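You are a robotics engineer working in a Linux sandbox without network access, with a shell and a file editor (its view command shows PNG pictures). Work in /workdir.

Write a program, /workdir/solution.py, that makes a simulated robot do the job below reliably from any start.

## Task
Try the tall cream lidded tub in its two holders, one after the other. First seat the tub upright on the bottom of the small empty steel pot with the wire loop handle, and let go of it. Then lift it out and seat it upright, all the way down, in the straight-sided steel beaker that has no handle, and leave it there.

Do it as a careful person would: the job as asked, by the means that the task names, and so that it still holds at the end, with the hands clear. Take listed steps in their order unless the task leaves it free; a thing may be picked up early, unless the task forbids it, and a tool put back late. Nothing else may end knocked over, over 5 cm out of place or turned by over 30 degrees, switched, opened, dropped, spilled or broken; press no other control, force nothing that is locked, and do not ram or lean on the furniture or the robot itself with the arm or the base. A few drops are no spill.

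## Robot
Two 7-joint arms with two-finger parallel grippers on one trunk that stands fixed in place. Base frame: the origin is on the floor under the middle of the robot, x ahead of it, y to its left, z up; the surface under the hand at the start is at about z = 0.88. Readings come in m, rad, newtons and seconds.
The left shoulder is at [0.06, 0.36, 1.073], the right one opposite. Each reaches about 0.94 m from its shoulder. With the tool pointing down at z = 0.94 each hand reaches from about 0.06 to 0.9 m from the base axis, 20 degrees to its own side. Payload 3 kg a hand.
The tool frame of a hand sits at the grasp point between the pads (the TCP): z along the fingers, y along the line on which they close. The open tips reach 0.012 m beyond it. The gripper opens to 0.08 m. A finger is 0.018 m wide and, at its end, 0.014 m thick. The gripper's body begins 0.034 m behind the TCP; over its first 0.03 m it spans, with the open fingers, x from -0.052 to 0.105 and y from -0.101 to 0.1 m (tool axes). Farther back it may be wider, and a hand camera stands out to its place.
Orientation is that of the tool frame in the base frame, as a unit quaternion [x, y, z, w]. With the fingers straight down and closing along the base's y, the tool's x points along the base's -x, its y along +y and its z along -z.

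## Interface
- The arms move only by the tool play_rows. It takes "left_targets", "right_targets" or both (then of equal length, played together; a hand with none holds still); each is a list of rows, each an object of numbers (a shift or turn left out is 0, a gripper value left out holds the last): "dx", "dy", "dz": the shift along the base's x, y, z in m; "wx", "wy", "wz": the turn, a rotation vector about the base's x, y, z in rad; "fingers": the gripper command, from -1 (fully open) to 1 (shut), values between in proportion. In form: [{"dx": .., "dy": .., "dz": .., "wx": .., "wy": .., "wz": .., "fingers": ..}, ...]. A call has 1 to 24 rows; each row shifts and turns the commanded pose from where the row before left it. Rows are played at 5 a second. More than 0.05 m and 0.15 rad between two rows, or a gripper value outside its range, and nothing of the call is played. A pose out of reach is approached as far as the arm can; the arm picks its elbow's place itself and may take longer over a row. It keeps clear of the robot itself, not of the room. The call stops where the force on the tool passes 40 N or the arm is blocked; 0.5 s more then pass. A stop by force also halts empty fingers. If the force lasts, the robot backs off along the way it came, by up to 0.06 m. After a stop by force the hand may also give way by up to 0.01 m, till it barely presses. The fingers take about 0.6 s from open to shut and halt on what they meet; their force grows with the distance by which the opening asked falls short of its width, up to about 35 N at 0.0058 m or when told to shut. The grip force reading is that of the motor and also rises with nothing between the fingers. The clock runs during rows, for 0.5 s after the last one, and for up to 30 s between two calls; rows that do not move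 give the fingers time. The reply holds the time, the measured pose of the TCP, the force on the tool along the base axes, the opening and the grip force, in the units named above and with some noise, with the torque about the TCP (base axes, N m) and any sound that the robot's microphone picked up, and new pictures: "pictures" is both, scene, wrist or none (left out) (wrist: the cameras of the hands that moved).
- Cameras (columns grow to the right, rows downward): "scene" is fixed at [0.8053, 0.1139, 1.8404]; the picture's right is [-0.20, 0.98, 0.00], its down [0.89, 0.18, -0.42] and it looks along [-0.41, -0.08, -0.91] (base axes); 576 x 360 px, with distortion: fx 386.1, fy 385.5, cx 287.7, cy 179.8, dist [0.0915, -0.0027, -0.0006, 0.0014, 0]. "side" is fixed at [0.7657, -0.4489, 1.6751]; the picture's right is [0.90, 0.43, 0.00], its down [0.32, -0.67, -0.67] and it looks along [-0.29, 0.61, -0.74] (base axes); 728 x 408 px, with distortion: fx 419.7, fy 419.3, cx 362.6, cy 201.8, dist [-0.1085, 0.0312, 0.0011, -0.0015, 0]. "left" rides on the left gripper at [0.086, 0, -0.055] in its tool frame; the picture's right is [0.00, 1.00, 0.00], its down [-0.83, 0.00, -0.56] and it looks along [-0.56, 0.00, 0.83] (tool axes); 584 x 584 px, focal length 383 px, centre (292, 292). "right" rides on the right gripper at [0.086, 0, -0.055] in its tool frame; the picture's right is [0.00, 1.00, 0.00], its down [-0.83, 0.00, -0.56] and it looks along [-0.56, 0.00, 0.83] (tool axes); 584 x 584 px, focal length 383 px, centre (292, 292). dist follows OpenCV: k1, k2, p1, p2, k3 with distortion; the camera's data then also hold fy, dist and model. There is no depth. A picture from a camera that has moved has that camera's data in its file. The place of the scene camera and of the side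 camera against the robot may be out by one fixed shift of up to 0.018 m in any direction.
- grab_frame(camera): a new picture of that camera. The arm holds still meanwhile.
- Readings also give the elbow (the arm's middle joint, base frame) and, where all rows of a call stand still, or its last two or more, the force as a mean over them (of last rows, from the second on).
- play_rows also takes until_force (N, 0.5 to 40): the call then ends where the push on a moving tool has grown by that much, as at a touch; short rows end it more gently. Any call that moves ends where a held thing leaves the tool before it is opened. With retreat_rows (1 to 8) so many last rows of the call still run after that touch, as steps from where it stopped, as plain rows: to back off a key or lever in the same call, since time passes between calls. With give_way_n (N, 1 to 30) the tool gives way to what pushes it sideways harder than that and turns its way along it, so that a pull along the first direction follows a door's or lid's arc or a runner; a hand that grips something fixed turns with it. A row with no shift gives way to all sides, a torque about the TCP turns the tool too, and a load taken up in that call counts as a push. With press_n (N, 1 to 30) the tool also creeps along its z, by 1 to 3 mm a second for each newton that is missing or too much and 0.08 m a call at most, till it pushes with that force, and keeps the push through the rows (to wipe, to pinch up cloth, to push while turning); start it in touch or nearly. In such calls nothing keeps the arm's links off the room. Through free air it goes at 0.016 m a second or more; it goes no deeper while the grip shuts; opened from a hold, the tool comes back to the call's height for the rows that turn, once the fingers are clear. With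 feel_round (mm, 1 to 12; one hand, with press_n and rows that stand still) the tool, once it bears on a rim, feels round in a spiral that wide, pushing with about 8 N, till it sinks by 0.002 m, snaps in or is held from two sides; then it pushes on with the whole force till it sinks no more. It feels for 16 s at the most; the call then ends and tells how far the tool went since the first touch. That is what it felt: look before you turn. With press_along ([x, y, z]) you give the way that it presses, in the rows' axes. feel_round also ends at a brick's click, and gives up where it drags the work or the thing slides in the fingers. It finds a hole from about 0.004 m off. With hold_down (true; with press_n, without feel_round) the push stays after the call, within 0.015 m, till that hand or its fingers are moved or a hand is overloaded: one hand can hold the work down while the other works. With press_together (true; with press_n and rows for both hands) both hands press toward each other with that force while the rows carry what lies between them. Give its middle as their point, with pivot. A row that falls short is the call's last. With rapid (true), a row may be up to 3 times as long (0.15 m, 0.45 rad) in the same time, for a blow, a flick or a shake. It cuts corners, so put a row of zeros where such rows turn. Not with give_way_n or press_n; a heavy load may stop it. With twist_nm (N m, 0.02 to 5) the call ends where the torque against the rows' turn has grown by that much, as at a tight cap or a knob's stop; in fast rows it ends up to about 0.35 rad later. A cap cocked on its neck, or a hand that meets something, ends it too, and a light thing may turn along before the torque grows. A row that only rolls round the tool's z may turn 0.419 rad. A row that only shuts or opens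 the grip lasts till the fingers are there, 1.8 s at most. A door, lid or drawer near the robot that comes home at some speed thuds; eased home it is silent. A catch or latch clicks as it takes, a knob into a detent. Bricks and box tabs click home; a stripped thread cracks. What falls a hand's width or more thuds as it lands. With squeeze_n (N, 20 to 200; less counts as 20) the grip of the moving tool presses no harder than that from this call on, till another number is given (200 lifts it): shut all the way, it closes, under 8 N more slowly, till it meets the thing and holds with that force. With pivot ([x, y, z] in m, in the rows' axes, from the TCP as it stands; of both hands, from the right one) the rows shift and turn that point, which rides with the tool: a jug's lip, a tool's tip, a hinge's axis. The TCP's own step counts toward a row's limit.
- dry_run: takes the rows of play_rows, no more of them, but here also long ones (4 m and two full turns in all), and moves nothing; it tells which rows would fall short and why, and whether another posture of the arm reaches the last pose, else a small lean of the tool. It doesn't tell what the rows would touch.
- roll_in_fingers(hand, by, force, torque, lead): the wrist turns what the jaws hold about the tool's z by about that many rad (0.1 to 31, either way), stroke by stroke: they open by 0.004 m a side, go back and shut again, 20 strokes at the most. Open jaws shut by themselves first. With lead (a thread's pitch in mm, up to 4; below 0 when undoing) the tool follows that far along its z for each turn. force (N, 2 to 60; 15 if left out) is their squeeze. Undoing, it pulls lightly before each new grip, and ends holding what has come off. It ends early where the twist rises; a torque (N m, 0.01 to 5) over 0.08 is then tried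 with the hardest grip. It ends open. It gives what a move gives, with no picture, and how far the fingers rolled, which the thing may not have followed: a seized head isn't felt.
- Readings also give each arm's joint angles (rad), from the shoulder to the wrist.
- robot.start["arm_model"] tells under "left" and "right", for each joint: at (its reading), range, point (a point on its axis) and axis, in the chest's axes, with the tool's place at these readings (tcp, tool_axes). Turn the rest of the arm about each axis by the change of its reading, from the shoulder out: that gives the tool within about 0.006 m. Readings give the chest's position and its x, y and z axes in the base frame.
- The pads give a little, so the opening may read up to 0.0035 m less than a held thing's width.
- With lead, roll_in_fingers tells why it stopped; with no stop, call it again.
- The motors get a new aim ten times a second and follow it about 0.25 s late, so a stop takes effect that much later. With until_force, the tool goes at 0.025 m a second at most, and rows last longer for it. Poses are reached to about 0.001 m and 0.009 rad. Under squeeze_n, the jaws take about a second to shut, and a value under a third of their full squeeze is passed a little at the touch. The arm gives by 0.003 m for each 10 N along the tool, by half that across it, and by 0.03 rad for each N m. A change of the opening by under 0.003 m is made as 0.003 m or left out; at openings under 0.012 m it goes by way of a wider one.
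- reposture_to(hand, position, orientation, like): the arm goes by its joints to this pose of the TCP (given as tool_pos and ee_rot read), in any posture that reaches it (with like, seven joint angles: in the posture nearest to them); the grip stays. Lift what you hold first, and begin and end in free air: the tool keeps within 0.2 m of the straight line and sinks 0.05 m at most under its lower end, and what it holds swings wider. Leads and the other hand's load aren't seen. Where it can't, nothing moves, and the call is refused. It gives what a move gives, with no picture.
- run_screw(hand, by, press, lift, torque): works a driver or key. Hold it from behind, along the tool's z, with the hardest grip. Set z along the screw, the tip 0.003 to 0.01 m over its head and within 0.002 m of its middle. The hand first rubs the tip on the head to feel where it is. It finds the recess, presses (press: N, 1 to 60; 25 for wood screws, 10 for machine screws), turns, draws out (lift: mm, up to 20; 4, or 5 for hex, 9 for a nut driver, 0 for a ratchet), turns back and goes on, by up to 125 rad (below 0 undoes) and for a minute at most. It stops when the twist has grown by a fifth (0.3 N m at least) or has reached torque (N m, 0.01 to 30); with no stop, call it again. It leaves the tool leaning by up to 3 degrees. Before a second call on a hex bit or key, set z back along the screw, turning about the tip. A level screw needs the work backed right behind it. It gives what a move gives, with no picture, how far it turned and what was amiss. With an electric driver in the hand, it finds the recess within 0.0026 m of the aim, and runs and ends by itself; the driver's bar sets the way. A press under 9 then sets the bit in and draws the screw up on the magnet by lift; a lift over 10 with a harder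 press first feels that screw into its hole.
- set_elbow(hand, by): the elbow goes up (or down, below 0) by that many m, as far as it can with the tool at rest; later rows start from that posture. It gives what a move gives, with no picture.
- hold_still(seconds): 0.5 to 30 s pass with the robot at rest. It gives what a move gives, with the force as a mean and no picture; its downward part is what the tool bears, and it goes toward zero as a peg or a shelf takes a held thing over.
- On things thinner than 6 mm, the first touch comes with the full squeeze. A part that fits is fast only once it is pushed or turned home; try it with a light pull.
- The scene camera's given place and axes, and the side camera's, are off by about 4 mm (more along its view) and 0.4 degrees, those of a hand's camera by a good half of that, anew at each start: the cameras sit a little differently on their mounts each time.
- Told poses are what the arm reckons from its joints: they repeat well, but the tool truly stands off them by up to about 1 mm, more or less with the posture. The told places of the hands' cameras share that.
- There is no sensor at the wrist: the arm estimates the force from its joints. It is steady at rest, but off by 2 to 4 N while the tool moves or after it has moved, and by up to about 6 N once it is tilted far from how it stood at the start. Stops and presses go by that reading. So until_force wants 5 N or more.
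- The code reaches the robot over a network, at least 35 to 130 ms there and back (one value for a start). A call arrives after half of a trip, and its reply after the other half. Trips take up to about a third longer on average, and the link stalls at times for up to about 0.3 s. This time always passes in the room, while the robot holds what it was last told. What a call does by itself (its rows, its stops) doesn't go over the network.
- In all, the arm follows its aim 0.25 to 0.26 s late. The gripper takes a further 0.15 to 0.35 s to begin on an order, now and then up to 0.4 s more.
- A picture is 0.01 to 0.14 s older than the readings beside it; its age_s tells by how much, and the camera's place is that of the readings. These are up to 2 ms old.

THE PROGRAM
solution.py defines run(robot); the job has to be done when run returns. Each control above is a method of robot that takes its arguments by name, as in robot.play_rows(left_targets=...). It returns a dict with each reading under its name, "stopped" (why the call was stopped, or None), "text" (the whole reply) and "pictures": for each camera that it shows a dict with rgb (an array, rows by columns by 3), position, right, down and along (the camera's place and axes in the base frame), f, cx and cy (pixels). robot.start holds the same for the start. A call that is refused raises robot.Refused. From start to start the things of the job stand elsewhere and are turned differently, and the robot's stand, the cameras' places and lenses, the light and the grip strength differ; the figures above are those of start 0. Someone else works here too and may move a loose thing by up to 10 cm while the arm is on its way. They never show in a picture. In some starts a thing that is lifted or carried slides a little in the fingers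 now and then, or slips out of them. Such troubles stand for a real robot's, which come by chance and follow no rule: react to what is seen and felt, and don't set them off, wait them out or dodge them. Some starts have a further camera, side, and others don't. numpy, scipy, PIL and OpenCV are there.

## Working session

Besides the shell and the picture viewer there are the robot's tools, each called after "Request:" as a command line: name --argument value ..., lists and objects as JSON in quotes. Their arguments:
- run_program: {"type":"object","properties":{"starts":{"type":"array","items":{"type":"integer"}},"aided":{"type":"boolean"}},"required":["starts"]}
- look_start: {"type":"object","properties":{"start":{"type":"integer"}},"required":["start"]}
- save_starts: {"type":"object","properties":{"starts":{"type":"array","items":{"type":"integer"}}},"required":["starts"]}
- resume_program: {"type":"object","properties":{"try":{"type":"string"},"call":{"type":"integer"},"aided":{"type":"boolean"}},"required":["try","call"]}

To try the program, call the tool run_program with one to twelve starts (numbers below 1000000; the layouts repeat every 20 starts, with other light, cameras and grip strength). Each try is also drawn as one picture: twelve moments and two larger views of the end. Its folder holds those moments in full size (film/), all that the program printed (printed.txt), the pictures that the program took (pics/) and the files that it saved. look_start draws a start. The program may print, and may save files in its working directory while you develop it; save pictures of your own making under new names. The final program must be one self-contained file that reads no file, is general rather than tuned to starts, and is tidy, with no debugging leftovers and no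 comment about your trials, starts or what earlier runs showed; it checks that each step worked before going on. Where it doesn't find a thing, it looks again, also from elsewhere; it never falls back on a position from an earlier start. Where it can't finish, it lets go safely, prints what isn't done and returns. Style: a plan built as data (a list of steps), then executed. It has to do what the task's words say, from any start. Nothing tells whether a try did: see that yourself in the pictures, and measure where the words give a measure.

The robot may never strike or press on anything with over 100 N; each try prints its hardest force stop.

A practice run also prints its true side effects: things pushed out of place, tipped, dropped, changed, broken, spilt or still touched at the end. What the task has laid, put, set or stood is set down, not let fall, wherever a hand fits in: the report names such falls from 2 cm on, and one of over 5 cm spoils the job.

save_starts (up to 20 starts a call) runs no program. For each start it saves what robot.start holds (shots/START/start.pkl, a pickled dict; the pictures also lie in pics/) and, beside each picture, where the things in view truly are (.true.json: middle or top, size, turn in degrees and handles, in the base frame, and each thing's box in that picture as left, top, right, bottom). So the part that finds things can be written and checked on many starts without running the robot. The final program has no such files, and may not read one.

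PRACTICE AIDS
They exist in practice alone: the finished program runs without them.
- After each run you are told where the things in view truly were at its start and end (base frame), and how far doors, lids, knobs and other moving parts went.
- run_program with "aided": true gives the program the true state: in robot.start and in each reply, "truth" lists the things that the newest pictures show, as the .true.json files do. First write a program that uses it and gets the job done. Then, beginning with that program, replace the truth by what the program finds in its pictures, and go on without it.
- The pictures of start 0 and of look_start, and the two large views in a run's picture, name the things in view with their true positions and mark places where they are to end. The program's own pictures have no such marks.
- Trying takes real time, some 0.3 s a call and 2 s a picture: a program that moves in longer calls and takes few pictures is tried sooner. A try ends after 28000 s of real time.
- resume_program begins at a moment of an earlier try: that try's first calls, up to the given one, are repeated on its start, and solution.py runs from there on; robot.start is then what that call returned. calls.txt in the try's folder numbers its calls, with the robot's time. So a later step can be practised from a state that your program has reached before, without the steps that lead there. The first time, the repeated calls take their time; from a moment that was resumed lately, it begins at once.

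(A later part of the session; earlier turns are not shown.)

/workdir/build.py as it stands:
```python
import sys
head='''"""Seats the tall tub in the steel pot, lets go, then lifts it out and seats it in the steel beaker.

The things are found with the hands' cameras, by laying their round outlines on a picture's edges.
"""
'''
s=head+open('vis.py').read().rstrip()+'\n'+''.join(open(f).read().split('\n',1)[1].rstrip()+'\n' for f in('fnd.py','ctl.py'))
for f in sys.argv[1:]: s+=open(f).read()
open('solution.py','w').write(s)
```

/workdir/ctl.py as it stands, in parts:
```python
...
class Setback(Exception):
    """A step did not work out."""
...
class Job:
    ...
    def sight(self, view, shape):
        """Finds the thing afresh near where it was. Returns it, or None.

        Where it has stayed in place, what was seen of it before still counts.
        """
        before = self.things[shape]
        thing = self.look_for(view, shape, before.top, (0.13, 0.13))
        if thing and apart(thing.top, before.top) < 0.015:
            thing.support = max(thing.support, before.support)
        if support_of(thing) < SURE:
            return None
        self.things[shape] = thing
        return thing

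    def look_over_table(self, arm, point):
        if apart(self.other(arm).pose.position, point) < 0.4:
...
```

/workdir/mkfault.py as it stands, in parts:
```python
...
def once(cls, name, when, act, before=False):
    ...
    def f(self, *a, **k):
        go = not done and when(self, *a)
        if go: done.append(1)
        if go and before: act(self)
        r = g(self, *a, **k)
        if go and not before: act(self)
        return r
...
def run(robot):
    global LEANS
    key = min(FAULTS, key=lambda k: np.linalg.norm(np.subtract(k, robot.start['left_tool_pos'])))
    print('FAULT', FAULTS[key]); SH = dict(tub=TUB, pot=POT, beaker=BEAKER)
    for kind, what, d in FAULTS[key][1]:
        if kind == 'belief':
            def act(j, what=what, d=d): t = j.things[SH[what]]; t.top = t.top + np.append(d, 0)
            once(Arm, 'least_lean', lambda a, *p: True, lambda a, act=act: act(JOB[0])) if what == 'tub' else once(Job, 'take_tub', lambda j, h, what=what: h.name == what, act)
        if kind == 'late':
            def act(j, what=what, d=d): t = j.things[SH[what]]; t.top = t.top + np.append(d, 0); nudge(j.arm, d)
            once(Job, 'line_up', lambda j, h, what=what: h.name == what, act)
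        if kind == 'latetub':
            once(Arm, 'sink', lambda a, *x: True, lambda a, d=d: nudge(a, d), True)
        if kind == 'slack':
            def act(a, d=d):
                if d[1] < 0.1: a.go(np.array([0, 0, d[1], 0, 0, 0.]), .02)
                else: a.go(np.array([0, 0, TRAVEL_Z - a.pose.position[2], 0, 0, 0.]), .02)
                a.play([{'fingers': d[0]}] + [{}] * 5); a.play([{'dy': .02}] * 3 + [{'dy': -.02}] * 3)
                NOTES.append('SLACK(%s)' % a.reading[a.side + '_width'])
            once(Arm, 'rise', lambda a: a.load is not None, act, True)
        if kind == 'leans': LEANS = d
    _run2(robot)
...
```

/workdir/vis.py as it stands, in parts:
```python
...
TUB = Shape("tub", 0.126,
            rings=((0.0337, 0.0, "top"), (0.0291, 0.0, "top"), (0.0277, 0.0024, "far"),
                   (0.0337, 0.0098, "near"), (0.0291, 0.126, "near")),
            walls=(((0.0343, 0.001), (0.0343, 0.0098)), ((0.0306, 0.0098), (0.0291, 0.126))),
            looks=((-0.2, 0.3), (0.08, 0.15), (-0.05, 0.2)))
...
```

View /workdir/dbg/lying1.png

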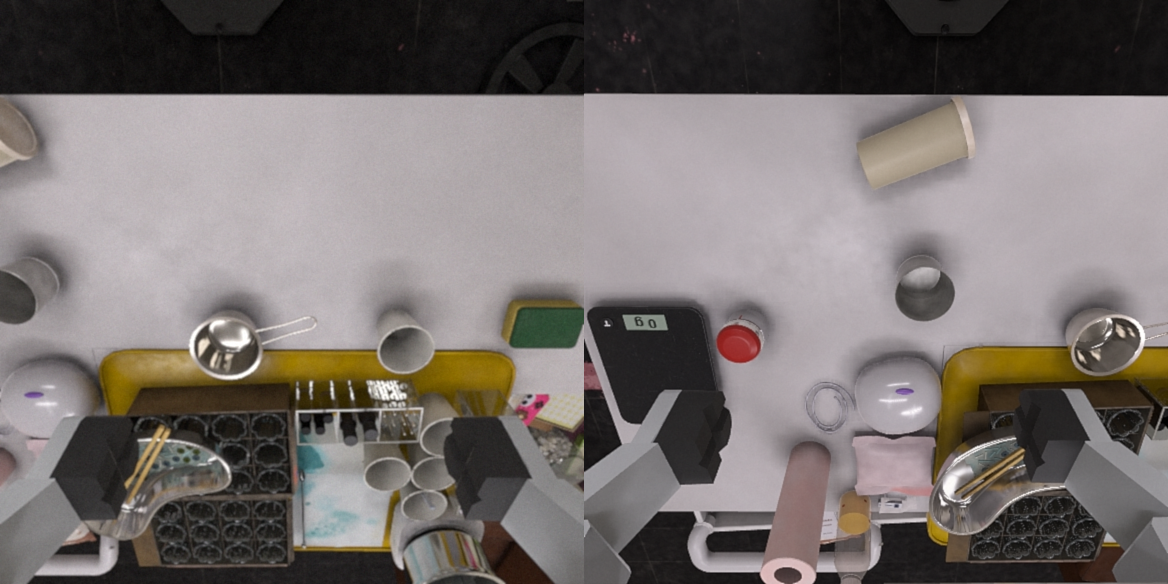

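```bash
cd /workdir && python - <<'E'
s=open('ctl.py').read()
old='''                self.things[shape] = thing

    def home_in'''
new='''                self.things[shape] = thing
            view.blocker = self.things.get(TUB)

    def home_in'''
assert old in s
open('ctl.py','w').write(s.replace(old,new))
s=open('mkfault.py').read()
s=s.replace("        if kind == 'leans'","""        if kind == 'doubt':
            def act(j): raise Setback('injected doubt')
            once(Job, 'let_go', lambda j, h, what=what: h.name == what, act)
        if kind == 'leans'""")
open('mkfault.py','w').write(s)
E
python mkfault.py "{20:[('doubt','pot',0),('doubt','beaker',0)],28:[('doubt','pot',0),('doubt','beaker',0)],35:[('doubt','pot',0),('doubt','beaker',0)],37:[('doubt','pot',0),('doubt','beaker',0)]}" && python build.py dev.py fault.py
```

```text
(no output)
```

Request:
run_program --starts '[20,28,35,37]' --aided true

```text
start 20: the program ran to its end; ended at 112 s after 74 calls; force stops 0; side effects: none; picture: runs/016_start20/film.png
truly, at the start (base frame, m): tall tub middle [0.717, 0.026, 0.941], turned -145.0 degrees; melting pot top [0.578, 0.293, 0.884], turned 74.0 degrees; steel beaker top [0.508, -0.179, 0.884], turned 101.0 degrees; melting pot middle [0.59, 0.335, 0.909], turned 74.0 degrees; clean paper cup middle [0.734, 0.36, 0.916], turned -158.0 degrees; steel beaker middle [0.508, -0.179, 0.917], turned 101.0 degrees; tall tub lid middle [0.717, 0.026, 1.001], turned -145.0 degrees; lamp key middle [0.82, -0.164, 0.94], slid to -0.0 (shut 0.0, open 0.002); dial middle [0.745, -0.4, 0.928], turned to 0.0 degrees (shut 0.0, open 355.0); fragrance bottle cap middle [0.862, 0.322, 0.964], turned 100.0 degrees; fragrance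 bottle cap middle [0.874, 0.294, 0.964], turned 100.0 degrees; kitchen timer middle [0.745, -0.4, 0.897], turned -90.0 degrees; dye bottle cap middle [0.864, 0.264, 0.932], turned 56.0 degrees; dye bottle cap middle [0.859, 0.229, 0.932], turned 125.0 degrees; dome lamp middle [0.859, -0.171, 0.913], turned 102.0 degrees; fragrance bottle middle [0.862, 0.322, 0.926], turned 100.0 degrees
truly, at the end (base frame, m): tall tub middle [0.508, -0.179, 0.957], turned -168.0 degrees; melting pot top [0.578, 0.293, 0.884], turned 74.0 degrees; steel beaker top [0.508, -0.179, 0.884], turned 101.0 degrees; fan blades middle [0.446, 0.924, 1.1], turned to 0.0 degrees (shut 0.0, open 360.0)
truly, parts that move: lamp key slides from 0 (shut) to 2 (open) mm: -0 at the start, -0 to -0 on the way, -0 at the end; dial turns from 0 (shut) to 355 (open) degrees: 0 at the start, 0 to 0 on the way, 0 at the end; fan blades turns from 0 (shut) to 360 (open) degrees: 0 at the start, 0 to 0 on the way, 0 at the end
FAULT (20, [('doubt', 'pot', 0), ('doubt', 'beaker', 0)])
Done: the tub stood in the pot, and now stands in the beaker.
v v v v | l0.00 t88 t90 cal(0.1,0.5,0.7) t90 h92/25/0 h89/25/0 h87/26/0 p98 h87/25/0 p99 h85/26/0 SIT(91 1.0,0.5) t92 SIT(99 0.5,0.4) | l0.00 t94 h87/27/0 h90/26/0 h93/26/0 b92 h92/26/0 b92 h88/27/0 SIT(85 0.5,0.9) t88 SIT(84 1.2,0.7)

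start 28: the program ran to its end; ended at 100 s after 70 calls; force stops 0; side effects: none; picture: runs/016_start28/film.png
truly, at the start (base frame, m): tall tub middle [0.576, -0.242, 0.941], turned 46.0 degrees; melting pot top [0.634, 0.08, 0.884], turned 36.0 degrees; steel beaker top [0.56, -0.089, 0.884], turned -167.0 degrees; tall tub lid middle [0.576, -0.242, 1.001], turned 46.0 degrees; melting pot middle [0.67, 0.106, 0.909], turned 36.0 degrees; steel beaker middle [0.56, -0.089, 0.917], turned -167.0 degrees; dial middle [0.745, -0.45, 0.928], turned to 0.0 degrees (shut 0.0, open 355.0); kitchen timer middle [0.745, -0.45, 0.897], turned -90.0 degrees
truly, at the end (base frame, m): tall tub middle [0.559, -0.088, 0.957], turned 56.0 degrees; melting pot top [0.634, 0.08, 0.884], turned 36.0 degrees; fan blades middle [0.446, 0.874, 1.1], turned to 0.0 degrees (shut 0.0, open 360.0)
truly, parts that move: dial turns from 0 (shut) to 355 (open) degrees: 0 at the start, 0 to 0 on the way, 0 at the end; fan blades turns from 0 (shut) to 360 (open) degrees: 0 at the start, 0 to 0 on the way, 0 at the end; lamp key slides from 0 (shut) to 2 (open) mm: -0 at the start, -0 to -0 on the way, -0 at the end
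FAULT (28, [('doubt', 'pot', 0), ('doubt', 'beaker', 0)])
Done: the tub stood in the pot, and now stands in the beaker.
v v | r0.00 t93 t95 cal(-1.8,2.0,-0.9) t95 h85/26/0 h85/26/1 h86/26/0 p93 h86/26/0 p94 h86/26/0 SIT(91 1.2,0.9) t89 SIT(99 0.5,0.2) | l0.00 t89 t90 cal(-0.8,0.9,2.0) t91 h84/24/0 h87/25/0 h90/24/0 b84 h86/25/0 SIT(84 0.6,0.8) t89 SIT(87 1.0,0.6)

start 35: the program ran to its end; ended at 90 s after 66 calls; force stops 0; side effects: none; picture: runs/016_start35/film.png
truly, at the start (base frame, m): tall tub middle [0.48, -0.091, 0.941], turned 150.0 degrees; melting pot top [0.708, 0.181, 0.884], turned 171.0 degrees; steel beaker top [0.635, -0.017, 0.884], turned 35.0 degrees; tall tub lid middle [0.48, -0.091, 1.001], turned 150.0 degrees; lamp key middle [0.82, -0.214, 0.94], slid to -0.0 (shut 0.0, open 0.002); steel beaker middle [0.635, -0.017, 0.917], turned 35.0 degrees; melting pot middle [0.665, 0.188, 0.909], turned 171.0 degrees; dial middle [0.745, -0.45, 0.928], turned to 0.0 degrees (shut 0.0, open 355.0); clean paper cup middle [0.734, 0.31, 0.916], turned -158.0 degrees; dome lamp middle [0.859, -0.221, 0.913], turned 102.0 degrees; kitchen timer middle [0.745, -0.45, 0.897], turned -90.0 degrees
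truly, at the end (base frame, m): tall tub middle [0.635, -0.017, 0.957], turned 164.0 degrees; melting pot top [0.708, 0.181, 0.884], turned 171.0 degrees
truly, parts that move: lamp key slides from 0 (shut) to 2 (open) mm: -0 at the start, -0 to -0 on the way, -0 at the end; dial turns from 0 (shut) to 355 (open) degrees: 0 at the start, 0 to 0 on the way, 0 at the end
FAULT (35, [('doubt', 'pot', 0), ('doubt', 'beaker', 0)])
Done: the tub stood in the pot, and now stands in the beaker.
v v | l0.00 t82 t94 cal(5.0,1.4,-1.8) t94 h88/25/0 h87/25/1 h83/25/0 p92 h82/25/0 p93 h80/25/0 SIT(83 1.2,-0.2) t80 SIT(96 0.2,-0.3) | l0.00 t85 h81/26/0 h83/26/0 h89/25/0 b98 h88/26/0 b98 h83/26/0 SIT(83 0.5,0.1) t84 SIT(84 0.7,0.1)

start 37: the program ran to its end; ended at 103 s after 73 calls; force stops 0; side effects: none; picture: runs/016_start37/film.png
truly, at the start (base frame, m): tall tub middle [0.522, -0.294, 0.941], turned -7.0 degrees; melting pot top [0.419, -0.038, 0.884], turned -98.0 degrees; steel beaker top [0.458, 0.09, 0.884], turned -77.0 degrees; tall tub lid middle [0.522, -0.294, 1.001], turned -7.0 degrees; fragrance bottle cap middle [0.774, 0.243, 0.964], turned 100.0 degrees; fragrance bottle cap middle [0.762, 0.272, 0.964], turned 100.0 degrees; dye bottle cap middle [0.759, 0.179, 0.932], turned 125.0 degrees; dye bottle cap middle [0.764, 0.214, 0.932], turned 56.0 degrees; dye bottle cap middle [0.787, 0.18, 0.932], turned 91.0 degrees; dye bottle cap middle [0.787, 0.202, 0.932], turned 128.0 degrees; lamp key middle [0.72, -0.215, 0.94], slid to -0.0 (shut 0.0, open 0.002); dial middle [0.645, -0.45, 0.928], turned to 0.0 degrees (shut 0.0, open 355.0); clean paper cup middle [0.634, 0.31, 0.916], turned -158.0 degrees; dye bottle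 middle [0.759, 0.179, 0.91], turned 125.0 degrees; fragrance bottle middle [0.774, 0.243, 0.926], turned 100.0 degrees; fragrance bottle middle [0.762, 0.272, 0.926], turned 100.0 degrees
truly, at the end (base frame, m): tall tub middle [0.458, 0.091, 0.957], turned 41.0 degrees; melting pot top [0.419, -0.038, 0.884], turned -98.0 degrees; steel beaker top [0.458, 0.09, 0.884], turned -77.0 degrees; fan blades middle [0.346, 0.874, 1.1], turned to 0.0 degrees (shut 0.0, open 360.0)
truly, parts that move: lamp key slides from 0 (shut) to 2 (open) mm: -0 at the start, -0 to -0 on the way, -0 at the end; dial turns from 0 (shut) to 355 (open) degrees: 0 at the start, 0 to 0 on the way, 0 at the end; fan blades turns from 0 (shut) to 360 (open) degrees: 0 at the start, 0 to 0 on the way, 0 at the end
FAULT (37, [('doubt', 'pot', 0), ('doubt', 'beaker', 0)])
Done: the tub stood in the pot, and now stands in the beaker.
v v | r0.00 t90 t94 cal(-2.2,-1.3,-0.9) t94 h88/26/0 h86/26/0 h87/26/0 p91 h87/27/0 p91 h87/27/0 SIT(95 0.8,0.7) t90 SIT(97 0.6,0.2) | l0.00 t90 t90 cal(-1.2,-2.2,0.4) t92 h78/25/0 h84/25/0 h89/25/0 b90 h89/25/0 b90 h86/25/0 SIT(84 0.4,0.3) t88 SIT(86 0.9,0.2)
```

```bash
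cd /workdir && for d in runs/012_* runs/013_*; do echo "== $d"; cut -c1-420 $d/printed.txt; done
python - <<'E'
s=open('mkfault.py').read()
s=s.replace("once(Job, 'let_go', lambda j, h, what=what: h.name == what, act)","once(Job, 'sits_in', lambda j, v, t, h, what=what: h.name == what and j.arm.load is None, act)")
s=s.replace("once(Job, 'take_tub', lambda j, h, what=what: h.name == what, act)","once(Job, 'pick_up', lambda j, a, g, what=what: SH[what] in j.things and g is j.things[SH[what]].top, act)")
s=s.replace("        if go: done.append(1)\n","        if go: done.append(1); NOTES.append('!' + name)\n")
open('mkfault.py','w').write(s)
E
python mkfault.py "{20:[('doubt','pot',0),('doubt','beaker',0)],28:[('doubt','pot',0),('doubt','beaker',0)],35:[('doubt','pot',0),('doubt','beaker',0)],31:[('belief','pot',(0.03,-0.09)),('belief','beaker',(-0.03,-0.09))],37:[('belief','pot',(0.1,0)),('belief','beaker',(0.1,0))],25:[('belief','pot',(-0.07,0.07)),('belief','beaker',(-0.1,0))]}" && python build.py dev.py fault.py
```

```text
== runs/012_start22
FAULT (22, [('belief', 'tub', (0.07, -0.07)), ('belief', 'pot', (-0.1, 0)), ('belief', 'beaker', (-0.09, 0.03))])
Could not take the tub: the left arm does not reach [ 0.55 -0.23  1.14].
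Done: the tub stood in the pot and now stands in the beaker.
| l0.00 | l0.00 t87 t92 cal(0.8,-2.3,-3.6) t89 h81/25/0 h79/25/0 h77/26/0 p93 h78/25/0 p96 h79/26/0 SIT(94 0.5,0.4) t91 SIT(94 0.9,0.4) | l0.00 t90 h78/25/0 h79/25/0 h78/25/0 b0 h76/25/0 b82 h78/25/0 b89 h77/25/0 b85 h72/25/1 SIT(83 0.2,0.4) t86 SIT(87 0.7,0.8)
== runs/012_start23
FAULT (23, [('leans', '', (0.0,))])
Could not seat the tub on the bottom of the pot: the right arm does not reach [0.63 0.18 1.1 ].
Done: the tub stood in the pot and now stands in the beaker.
| r0.00 t87 t97 cal(3.3,-0.1,-6.5) t94 h86/26/0 h83/16/1 h86/16/1 | l0.00 t86 t94 cal(-0.0,1.2,-0.4) t97 h89/26/0 h77/15/0 h78/15/0 p96 h80/15/0 p96 h76/16/0 SIT(93 0.3,0.5) t89 SIT(97 1.3,0.0) | l0.00 t90 h82/24/0 h84/25/0 h86/25/0 b85 h86/24/0 b84 h83/25/0 SIT(86 1.0,0.9) t88 SIT(86 0.5,0.6)
== runs/012_start25
FAULT (25, [('latetub', '', (0, 0.02)), ('late', 'pot', (0.1, 0)), ('late', 'beaker', (0.0, 0.02))])
Could not take the tub: the hand touched something on its way down.
Could not seat the tub on the bottom of the pot: the right arm does not reach [0.61 0.2  1.1 ].
Done: the tub stood in the pot and now stands in the beaker.
| r0.00 t87 t96 cal(-0.9,-2.2,-0.0) t92 | r0.00 t89 t96 cal(-0.7,-2.1,-0.3) t92 h88/25/0 h81/15/0 h80/15/0 p96 h79/15/1 | l0.00 t90 t92 cal(1.3,0.5,-2.8) t92 h86/24/0 h84/25/0 h83/25/0 p96 h85/25/0 p98 h80/25/0 SIT(83 1.7,0.9) t89 SIT(96 0.4,0.7) | l0.00 t90 h81/25/0 h78/16/1 h78/16/0 b82 h79/16/0 b76 h78/16/0 SIT-NO(36 10.0,58.8) h77/16/0 b93 h78/16/0 b74 h78/16/0 SIT(80 0.7,1.0) t87 SIT(86 0.4,1.1)
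== runs/012_start26
FAULT (26, [('slack', '', (-1, 0.02))])
Could not take the tub: the tub has slipped out of the fingers.
Done: the tub stood in the pot and now stands in the beaker.
| r0.00 t87 t91 cal(3.6,0.3,-5.1) t87 h83/25/0 SLACK(0.0799) | r0.00 t88 t94 cal(3.7,-0.0,-5.3) t89 h82/26/0 h85/26/0 h80/27/0 p94 h81/27/0 p95 h79/26/0 SIT(86 1.0,0.8) t80 SIT(98 1.2,0.5) | l0.00 t84 t91 cal(0.4,-1.9,3.0) t92 h79/26/0 h86/26/0 h90/26/0 b90 h90/26/0 b82 h85/26/0 SIT(83 0.5,0.9) t88 SIT(84 0.4,0.6)
== runs/012_start27
FAULT (27, [('slack', '', (-0.57, 1))])
Could not take the tub: the tub has slipped out of the fingers.
Could not find the tub and the pot: no standing tub is to be seen.
Could not find the tub and the pot: no standing tub is to be seen.
Could not find the tub and the pot: no standing tub is to be seen.
Could not find the tub and the pot: no standing tub is to be seen.
Could not find the tub and the pot: no standing tub is to be seen.
Could not find the tub and the pot: no standing tub is to be seen.
Could not find the tub and the pot: no standing tub is to be seen.
Not done: find the tub and the pot; take the tub; seat the tub on the bottom of the pot; let go of the tub in the pot; find the tub and the beaker; lift the tub out of the pot; seat the tub all the way down in the beaker; let go of the tub in the beaker; move the hand clear.
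| l0.26 t85 t82 cal(-0.5,0.1,5.3) t78 h96/22/0 SLACK(0.0629)
== runs/012_start29
FAULT (29, [('slack', '', (-1, 1))])
Could not take the tub: the tub has slipped out of the fingers.
Done: the tub stood in the pot and now stands in the beaker.
| r0.00 t91 t97 cal(-1.6,0.2,-0.4) t96 h88/26/0 SLACK(0.0799) | r0.00 t90 t96 cal(-1.6,-0.1,-0.5) t94 h86/25/0 h88/25/0 h86/25/0 p92 h87/25/0 p95 h85/25/0 SIT(89 0.6,0.6) t91 SIT(98 0.9,0.1) | l0.00 t82 t89 cal(-2.6,-1.6,1.8) t94 h79/25/0 h86/25/0 h88/25/0 b85 h88/25/0 b87 h84/26/0 SIT(87 0.8,0.4) t89 SIT(86 1.2,0.2)
== runs/013_start22
FAULT (22, [('late', 'pot', (0.0, 0.1)), ('late', 'beaker', (0.0, -0.1))])
Done: the tub stood in the pot, and now stands in the beaker.
v v | l0.00 t84 t93 cal(1.0,-2.5,-3.5) t87 h81/25/0 h80/25/0 h77/25/0 p94 h80/25/0 p96 h76/25/0 SIT-NO(25 4.5,-3.9) h79/25/0 p82 h79/25/0 p94 h77/25/0 SIT(84 0.3,0.3) t91 SIT(96 0.7,0.0) | l0.00 t89 h79/25/0 h67/15/0 h71/15/1 b81 h65/15/1 h71/15/0 b85 h69/15/0 b85 h71/15/0 b83 h69/15/0 SIT(82 1.0,0.3) t85 SIT(85 1.5,0.9)
== runs/013_start27
FAULT (27, [('slack', '', (-0.57, 1))])
Could not have the tub within one arm's reach of the pot: the tub has slipped out of the fingers.
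Could not find the tub and the pot: no standing tub is to be seen.
Could not find the tub and the pot: no standing tub is to be seen.
Not done: find the tub and the pot; have the tub within one arm's reach of the pot; take the tub; seat the tub on the bottom of the pot; let go of the tub in the pot; find the tub and the beaker; have the tub within one arm's reach of the beaker; take the tub again; seat the tub all the way down in the beaker; let go of the tub in the beaker; move the hand clear.
v v v v | r0.00 t92 t96 cal(-0.5,1.6,-5.2) t95 h83/25/0 SLACK(0.0627) v v v v v v v v v v v v v v v v
== runs/013_start31
FAULT (31, [('belief', 'tub', (0.1, 0)), ('belief', 'pot', (0.03, -0.09)), ('belief', 'beaker', (-0.03, -0.09))])
Done: the tub stood in the pot, and now stands in the beaker.
v v | l0.00 t74 t85 t91 cal(3.6,-3.2,-1.8) t91 h93/25/0 h77/14/0 h77/14/1 p93 h76/15/0 p90 h76/15/0 SIT(96 1.1,-0.5) t92 SIT(92 0.5,0.2) | l0.00 t94 h89/25/0 h85/25/0 h85/26/0 b92 h88/25/0 b87 h85/26/0 SIT(82 0.7,0.3) t79 SIT(83 0.6,0.3)
== runs/013_start36
FAULT (36, [('belief', 'tub', (-0.1, 0)), ('late', 'beaker', (0.007, 0))])
  MOVED steel beaker [0.007 0.    0.   ] 79.0
Done: the tub stood in the pot, and now stands in the beaker.
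v v | l0.00 t94 t88 t95 cal(-1.5,0.6,-1.3) t96 h88/26/0 h76/15/0 h75/15/0 p96 h76/15/0 p97 h76/15/0 SIT(82 0.3,-0.1) t90 SIT(96 1.4,-0.2) | l0.00 t90 h82/25/0 h74/15/0 h75/15/0 b87 h74/15/0 b77 h71/15/0 SIT(78 0.1,-0.0) t86 SIT(87 0.8,0.6)
```

Request:
run_program --starts '[20,28,35,31,37,25]' --aided true

```text
start 20: the program ran to its end; ended at 259 s after 172 calls; force stops 0; side effects: none; picture: runs/017_start20/film.png
truly, at the start (base frame, m): tall tub middle [0.717, 0.026, 0.941], turned -145.0 degrees; melting pot top [0.578, 0.293, 0.884], turned 74.0 degrees; steel beaker top [0.508, -0.179, 0.884], turned 101.0 degrees; melting pot middle [0.59, 0.335, 0.909], turned 74.0 degrees; clean paper cup middle [0.734, 0.36, 0.916], turned -158.0 degrees; steel beaker middle [0.508, -0.179, 0.917], turned 101.0 degrees; tall tub lid middle [0.717, 0.026, 1.001], turned -145.0 degrees; lamp key middle [0.82, -0.164, 0.94], slid to -0.0 (shut 0.0, open 0.002); dial middle [0.745, -0.4, 0.928], turned to 0.0 degrees (shut 0.0, open 355.0); fragrance bottle cap middle [0.862, 0.322, 0.964], turned 100.0 degrees; fragrance bottle cap middle [0.874, 0.294, 0.964], turned 100.0 degrees; kitchen timer middle [0.745, -0.4, 0.897], turned -90.0 degrees; dye bottle cap middle [0.864, 0.264, 0.932], turned 56.0 degrees; dye bottle cap middle [0.859, 0.229, 0.932], turned 125.0 degrees; dome lamp middle [0.859, -0.171, 0.913], turned 102.0 degrees; fragrance bottle middle [0.862, 0.322, 0.926], turned 100.0 degrees
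truly, at the end (base frame, m): tall tub middle [0.508, -0.179, 0.957], turned -173.0 degrees; melting pot top [0.578, 0.293, 0.884], turned 74.0 degrees; steel beaker top [0.507, -0.179, 0.884], turned 119.0 degrees; fan blades middle [0.446, 0.924, 1.1], turned to 0.0 degrees (shut 0.0, open 360.0)
truly, parts that move: lamp key slides from 0 (shut) to 2 (open) mm: -0 at the start, -0 to -0 on the way, -0 at the end; dial turns from 0 (shut) to 355 (open) degrees: 0 at the start, 0 to 0 on the way, 0 at the end; fan blades turns from 0 (shut) to 360 (open) degrees: 0 at the start, 0 to 0 on the way, 0 at the end; kitchen scale tare button slides from 0 (shut) to 2 (open) mm: -0 at the start, -0 to -0 on the way, -0 at the end
FAULT (20, [('doubt', 'pot', 0), ('doubt', 'beaker', 0)])
Could not let go of the tub in the pot: injected doubt.
Could not let go of the tub in the beaker: injected doubt.
Done: the tub stood in the pot, and now stands in the beaker.
v v v v | l0.00 t88 t91 cal(-0.2,0.5,0.7) t91 h92/25/0 h82/16/1 h82/15/0 p97 h84/15/0 p98 h79/16/0 SIT(98 0.5,0.4) t90 !sits_in SIT(98 2.1,-0.0) v v | l0.00 t85 t88 cal(-0.4,0.7,1.1) t95 h82/25/0 h88/26/0 h87/25/0 p97 h88/25/0 SIT(87 1.0,0.2) t91 SIT(97 0.9,-0.2) | l0.00 t94 h84/26/0 h89/26/0 h90/26/0 b93 h91/26/0 b93 h87/25/0 SIT(85 0.7,0.2) t87 !sits_in SIT(83 0.8,0.3) v v v v v v v v | r0.00 t84 t86 cal(3.9,0.5,-2.2) t86 h76/25/1 h84/25/1 h85/25/0 b95 h84/25/0 b95 h81/25/0 SIT(80 0.4,-0.0) t84 SIT(85 0.4,-0.4)

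start 28: the program ran to its end; ended at 233 s after 167 calls; force stops 0; side effects: none; picture: runs/017_start28/film.png
truly, at the start (base frame, m): tall tub middle [0.576, -0.242, 0.941], turned 46.0 degrees; melting pot top [0.634, 0.08, 0.884], turned 36.0 degrees; steel beaker top [0.56, -0.089, 0.884], turned -167.0 degrees; tall tub lid middle [0.576, -0.242, 1.001], turned 46.0 degrees; melting pot middle [0.67, 0.106, 0.909], turned 36.0 degrees; steel beaker middle [0.56, -0.089, 0.917], turned -167.0 degrees; dial middle [0.745, -0.45, 0.928], turned to 0.0 degrees (shut 0.0, open 355.0); kitchen timer middle [0.745, -0.45, 0.897], turned -90.0 degrees
truly, at the end (base frame, m): tall tub middle [0.56, -0.087, 0.957], turned 56.0 degrees; melting pot top [0.634, 0.08, 0.884], turned 36.0 degrees; fan blades middle [0.446, 0.874, 1.1], turned to 0.0 degrees (shut 0.0, open 360.0)
truly, parts that move: dial turns from 0 (shut) to 355 (open) degrees: 0 at the start, 0 to 0 on the way, 0 at the end; fan blades turns from 0 (shut) to 360 (open) degrees: 0 at the start, 0 to 0 on the way, 0 at the end; lamp key slides from 0 (shut) to 2 (open) mm: -0 at the start, -0 to -0 on the way, -0 at the end; kitchen scale tare button slides from 0 (shut) to 2 (open) mm: -0 at the start, -0 to -0 on the way, -0 at the end
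FAULT (28, [('doubt', 'pot', 0), ('doubt', 'beaker', 0)])
Could not let go of the tub in the pot: injected doubt.
Could not let go of the tub in the beaker: injected doubt.
Done: the tub stood in the pot, and now stands in the beaker.
v v | r0.00 t94 t94 cal(-1.8,2.0,-1.1) t94 h86/26/0 h83/26/1 h86/26/0 p95 h85/26/0 p95 h87/26/0 SIT(90 1.5,1.0) t89 !sits_in SIT(99 1.0,0.3) v v | l0.00 t86 t91 cal(-0.5,0.9,2.3) t91 h85/25/0 h83/25/0 h85/25/0 p97 h85/25/0 p99 h84/25/0 SIT(78 0.6,0.3) t91 SIT(99 0.2,0.2) | l0.00 t91 h85/27/0 h85/27/0 h88/26/0 b84 h89/27/0 b84 h84/27/0 SIT(84 0.7,0.8) t88 !sits_in SIT(88 0.8,0.5) v v v v v v v v | r0.00 t92 t92 cal(-2.2,1.9,-0.0) t92 h81/25/1 h86/26/1 h84/26/0 b91 h84/26/0 b94 h84/26/0 SIT(76 0.8,0.2) t87 SIT(88 0.6,-0.3)

start 35: the program ran to its end; ended at 286 s after 181 calls; force stops 0; side effects: none; picture: runs/017_start35/film.png
truly, at the start (base frame, m): tall tub middle [0.48, -0.091, 0.941], turned 150.0 degrees; melting pot top [0.708, 0.181, 0.884], turned 171.0 degrees; steel beaker top [0.635, -0.017, 0.884], turned 35.0 degrees; tall tub lid middle [0.48, -0.091, 1.001], turned 150.0 degrees; lamp key middle [0.82, -0.214, 0.94], slid to -0.0 (shut 0.0, open 0.002); steel beaker middle [0.635, -0.017, 0.917], turned 35.0 degrees; melting pot middle [0.665, 0.188, 0.909], turned 171.0 degrees; dial middle [0.745, -0.45, 0.928], turned to 0.0 degrees (shut 0.0, open 355.0); clean paper cup middle [0.734, 0.31, 0.916], turned -158.0 degrees; dome lamp middle [0.859, -0.221, 0.913], turned 102.0 degrees; kitchen timer middle [0.745, -0.45, 0.897], turned -90.0 degrees
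truly, at the end (base frame, m): tall tub middle [0.635, -0.018, 0.957], turned 163.0 degrees; melting pot top [0.708, 0.181, 0.884], turned 171.0 degrees; tall tub lid middle [0.635, -0.018, 1.018], turned 163.0 degrees; steel beaker middle [0.635, -0.017, 0.917], turned 35.0 degrees
truly, parts that move: lamp key slides from 0 (shut) to 2 (open) mm: -0 at the start, -0 to -0 on the way, -0 at the end; dial turns from 0 (shut) to 355 (open) degrees: 0 at the start, 0 to 0 on the way, 0 at the end; kitchen scale tare button slides from 0 (shut) to 2 (open) mm: -0 at the start, -0 to -0 on the way, -0 at the end
FAULT (35, [('doubt', 'pot', 0), ('doubt', 'beaker', 0)])
Could not let go of the tub in the pot: injected doubt.
Could not let go of the tub in the beaker: injected doubt.
Could not find the tub and the beaker: no standing beaker is to be seen.
Could not find the tub and the beaker: no standing beaker is to be seen.
Not done: find the tub and the beaker; have the tub within one arm's reach of the beaker; take the tub again; seat the tub all the way down in the beaker; let go of the tub in the beaker; move the hand clear.
v v | l0.00 t81 t94 cal(4.7,1.6,-1.8) t94 h88/25/0 h89/26/1 h84/26/0 p93 h84/26/0 p93 h80/26/0 SIT(84 1.2,-0.2) t80 !sits_in SIT(97 0.2,-0.4) v v v v v v v v | l0.00 t83 t83 cal(4.7,1.5,-1.8) t86 h80/25/0 h81/25/1 h77/25/0 p94 h81/26/0 SIT(89 1.6,0.2) t81 SIT(96 0.3,-0.3) | l0.00 t87 h80/25/0 h83/25/0 h90/26/0 b97 h90/26/0 b97 h86/26/0 SIT(85 0.8,0.2) t86 !sits_in SIT(84 0.7,-0.2) v v v v v v v v v v v v v v v v

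start 31: the program ran to its end; ended at 91 s after 68 calls; force stops 0; side effects: none; picture: runs/017_start31/film.png
truly, at the start (base frame, m): tall tub middle [0.39, -0.057, 0.941], turned 15.0 degrees; melting pot top [0.377, 0.184, 0.884], turned 90.0 degrees; steel beaker top [0.54, 0.197, 0.884], turned -149.0 degrees; clean paper cup middle [0.634, 0.36, 0.916], turned -158.0 degrees; steel beaker middle [0.54, 0.197, 0.917], turned -149.0 degrees; fragrance bottle cap middle [0.762, 0.322, 0.964], turned 100.0 degrees; lamp key middle [0.72, -0.165, 0.94], slid to -0.0 (shut 0.0, open 0.002); fragrance bottle cap middle [0.774, 0.294, 0.964], turned 100.0 degrees; tall tub lid middle [0.39, -0.057, 1.001], turned 15.0 degrees; melting pot middle [0.377, 0.228, 0.909], turned 90.0 degrees; dye bottle cap middle [0.764, 0.264, 0.932], turned 56.0 degrees; fragrance bottle middle [0.762, 0.322, 0.926], turned 100.0 degrees; candle wick middle [0.747, 0.36, 0.916], turned 90.0 degrees; candle wick middle [0.749, 0.346, 0.916], turned 90.0 degrees; candle wick middle [0.748, 0.374, 0.916], turned 90.0 degrees; candle wick middle [0.746, 0.388, 0.916], turned 90.0 degrees
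truly, at the end (base frame, m): tall tub middle [0.541, 0.198, 0.957], turned 47.0 degrees; melting pot top [0.377, 0.184, 0.884], turned 90.0 degrees
truly, parts that move: lamp key slides from 0 (shut) to 2 (open) mm: -0 at the start, -0 to -0 on the way, -0 at the end; dial turns from 0 (shut) to 355 (open) degrees: 0 at the start, 0 to 0 on the way, 0 at the end
FAULT (31, [('belief', 'pot', (0.03, -0.09)), ('belief', 'beaker', (-0.03, -0.09))])
Done: the tub stood in the pot, and now stands in the beaker.
v v !pick_up | l0.00 t87 t93 cal(3.3,-3.3,-1.7) t93 h92/26/0 h77/14/0 h75/14/0 p89 h76/14/0 p93 h74/15/0 SIT(88 0.9,-0.5) t92 SIT(91 1.0,-0.1) !pick_up | l0.00 t92 h90/26/0 h88/26/0 h89/27/1 b76 h88/27/1 b86 h82/27/1 SIT(82 1.0,0.4) t82 SIT(82 0.8,0.0)

start 37: the program ran to its end; ended at 104 s after 74 calls; force stops 0; side effects: none; picture: runs/017_start37/film.png
truly, at the start (base frame, m): tall tub middle [0.522, -0.294, 0.941], turned -7.0 degrees; melting pot top [0.419, -0.038, 0.884], turned -98.0 degrees; steel beaker top [0.458, 0.09, 0.884], turned -77.0 degrees; tall tub lid middle [0.522, -0.294, 1.001], turned -7.0 degrees; fragrance bottle cap middle [0.774, 0.243, 0.964], turned 100.0 degrees; fragrance bottle cap middle [0.762, 0.272, 0.964], turned 100.0 degrees; dye bottle cap middle [0.759, 0.179, 0.932], turned 125.0 degrees; dye bottle cap middle [0.764, 0.214, 0.932], turned 56.0 degrees; dye bottle cap middle [0.787, 0.18, 0.932], turned 91.0 degrees; dye bottle cap middle [0.787, 0.202, 0.932], turned 128.0 degrees; lamp key middle [0.72, -0.215, 0.94], slid to -0.0 (shut 0.0, open 0.002); dial middle [0.645, -0.45, 0.928], turned to 0.0 degrees (shut 0.0, open 355.0); clean paper cup middle [0.634, 0.31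, 0.916], turned -158.0 degrees; dye bottle middle [0.759, 0.179, 0.91], turned 125.0 degrees; fragrance bottle middle [0.774, 0.243, 0.926], turned 100.0 degrees; fragrance bottle middle [0.762, 0.272, 0.926], turned 100.0 degrees
truly, at the end (base frame, m): tall tub middle [0.458, 0.09, 0.957], turned 45.0 degrees; melting pot top [0.419, -0.038, 0.884], turned -98.0 degrees; steel beaker top [0.457, 0.091, 0.884], turned -77.0 degrees; fan blades middle [0.346, 0.874, 1.1], turned to 0.0 degrees (shut 0.0, open 360.0)
truly, parts that move: lamp key slides from 0 (shut) to 2 (open) mm: -0 at the start, -0 to -0 on the way, -0 at the end; dial turns from 0 (shut) to 355 (open) degrees: 0 at the start, 0 to 0 on the way, 0 at the end; fan blades turns from 0 (shut) to 360 (open) degrees: 0 at the start, 0 to 0 on the way, 0 at the end; kitchen scale tare button slides from 0 (shut) to 2 (open) mm: -0 at the start, -0 to -0 on the way, -0 at the end
FAULT (37, [('belief', 'pot', (0.1, 0)), ('belief', 'beaker', (0.1, 0))])
Done: the tub stood in the pot, and now stands in the beaker.
v v !pick_up | r0.00 t90 t94 cal(-2.3,-1.3,-0.7) t94 h88/25/0 h78/15/0 h85/15/0 p97 h86/15/0 p97 h82/16/0 SIT(93 1.2,0.2) t88 SIT(99 1.8,-0.1) !pick_up | l0.00 t88 t89 cal(-1.4,-1.9,0.3) t95 h76/25/0 h84/25/0 h87/25/0 b94 h88/25/0 b94 h87/25/0 SIT(81 0.6,0.4) t89 SIT(87 0.6,0.0)

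start 25: the program ran to its end; ended at 110 s after 80 calls; force stops 0; side effects: none; picture: runs/017_start25/film.png
truly, at the start (base frame, m): tall tub middle [0.556, -0.316, 0.941], turned 26.0 degrees; melting pot top [0.514, 0.196, 0.884], turned -171.0 degrees; steel beaker top [0.605, 0.06, 0.884], turned 137.0 degrees; tall tub lid middle [0.556, -0.316, 1.001], turned 26.0 degrees; melting pot middle [0.471, 0.189, 0.909], turned -171.0 degrees; steel beaker middle [0.605, 0.06, 0.917], turned 137.0 degrees; clean paper cup middle [0.684, 0.36, 0.916], turned -158.0 degrees; dial middle [0.695, -0.4, 0.928], turned to 0.0 degrees (shut 0.0, open 355.0); fragrance bottle cap middle [0.812, 0.322, 0.964], turned 100.0 degrees; fragrance bottle cap middle [0.824, 0.294, 0.964], turned 100.0 degrees; dye bottle cap middle [0.809, 0.229, 0.932], turned 125.0 degrees; kitchen timer middle [0.695, -0.4, 0.897], turned -90.0 degrees; dye bottle cap middle [0.814, 0.264, 0.932], turned 56.0 degrees; lamp key middle [0.77, -0.164, 0.94], slid to -0.0 (shut 0.0, open 0.002); dye bottle middle [0.809, 0.229, 0.91], turned 125.0 degrees; fragrance bottle middle [0.812, 0.322, 0.926], turned 100.0 degrees
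truly, at the end (base frame, m): tall tub middle [0.605, 0.06, 0.957], turned 65.0 degrees; melting pot top [0.514, 0.196, 0.884], turned -171.0 degrees
truly, parts that move: dial turns from 0 (shut) to 355 (open) degrees: 0 at the start, 0 to 0 on the way, 0 at the end; lamp key slides from 0 (shut) to 2 (open) mm: -0 at the start, -0 to -0 on the way, -0 at the end; kitchen scale tare button slides from 0 (shut) to 2 (open) mm: -0 at the start, -0 to -0 on the way, -0 at the end
FAULT (25, [('belief', 'pot', (-0.07, 0.07)), ('belief', 'beaker', (-0.1, 0))])
Done: the tub stood in the pot, and now stands in the beaker.
v v !pick_up | r0.00 t88 t96 cal(-0.9,-2.2,-0.1) t96 h86/25/0 h88/26/0 h83/26/0 p93 h82/25/0 p96 h82/26/0 p97 h81/26/0 SIT(98 0.4,0.7) t87 SIT(99 0.8,-0.4) !pick_up | l0.00 t87 t87 cal(1.3,0.4,-2.5) t91 h80/26/0 h78/15/0 h79/15/0 b91 h79/15/0 b91 h77/15/0 b91 h77/15/0 SIT(83 0.6,0.5) t87 SIT(85 0.4,0.6)
```

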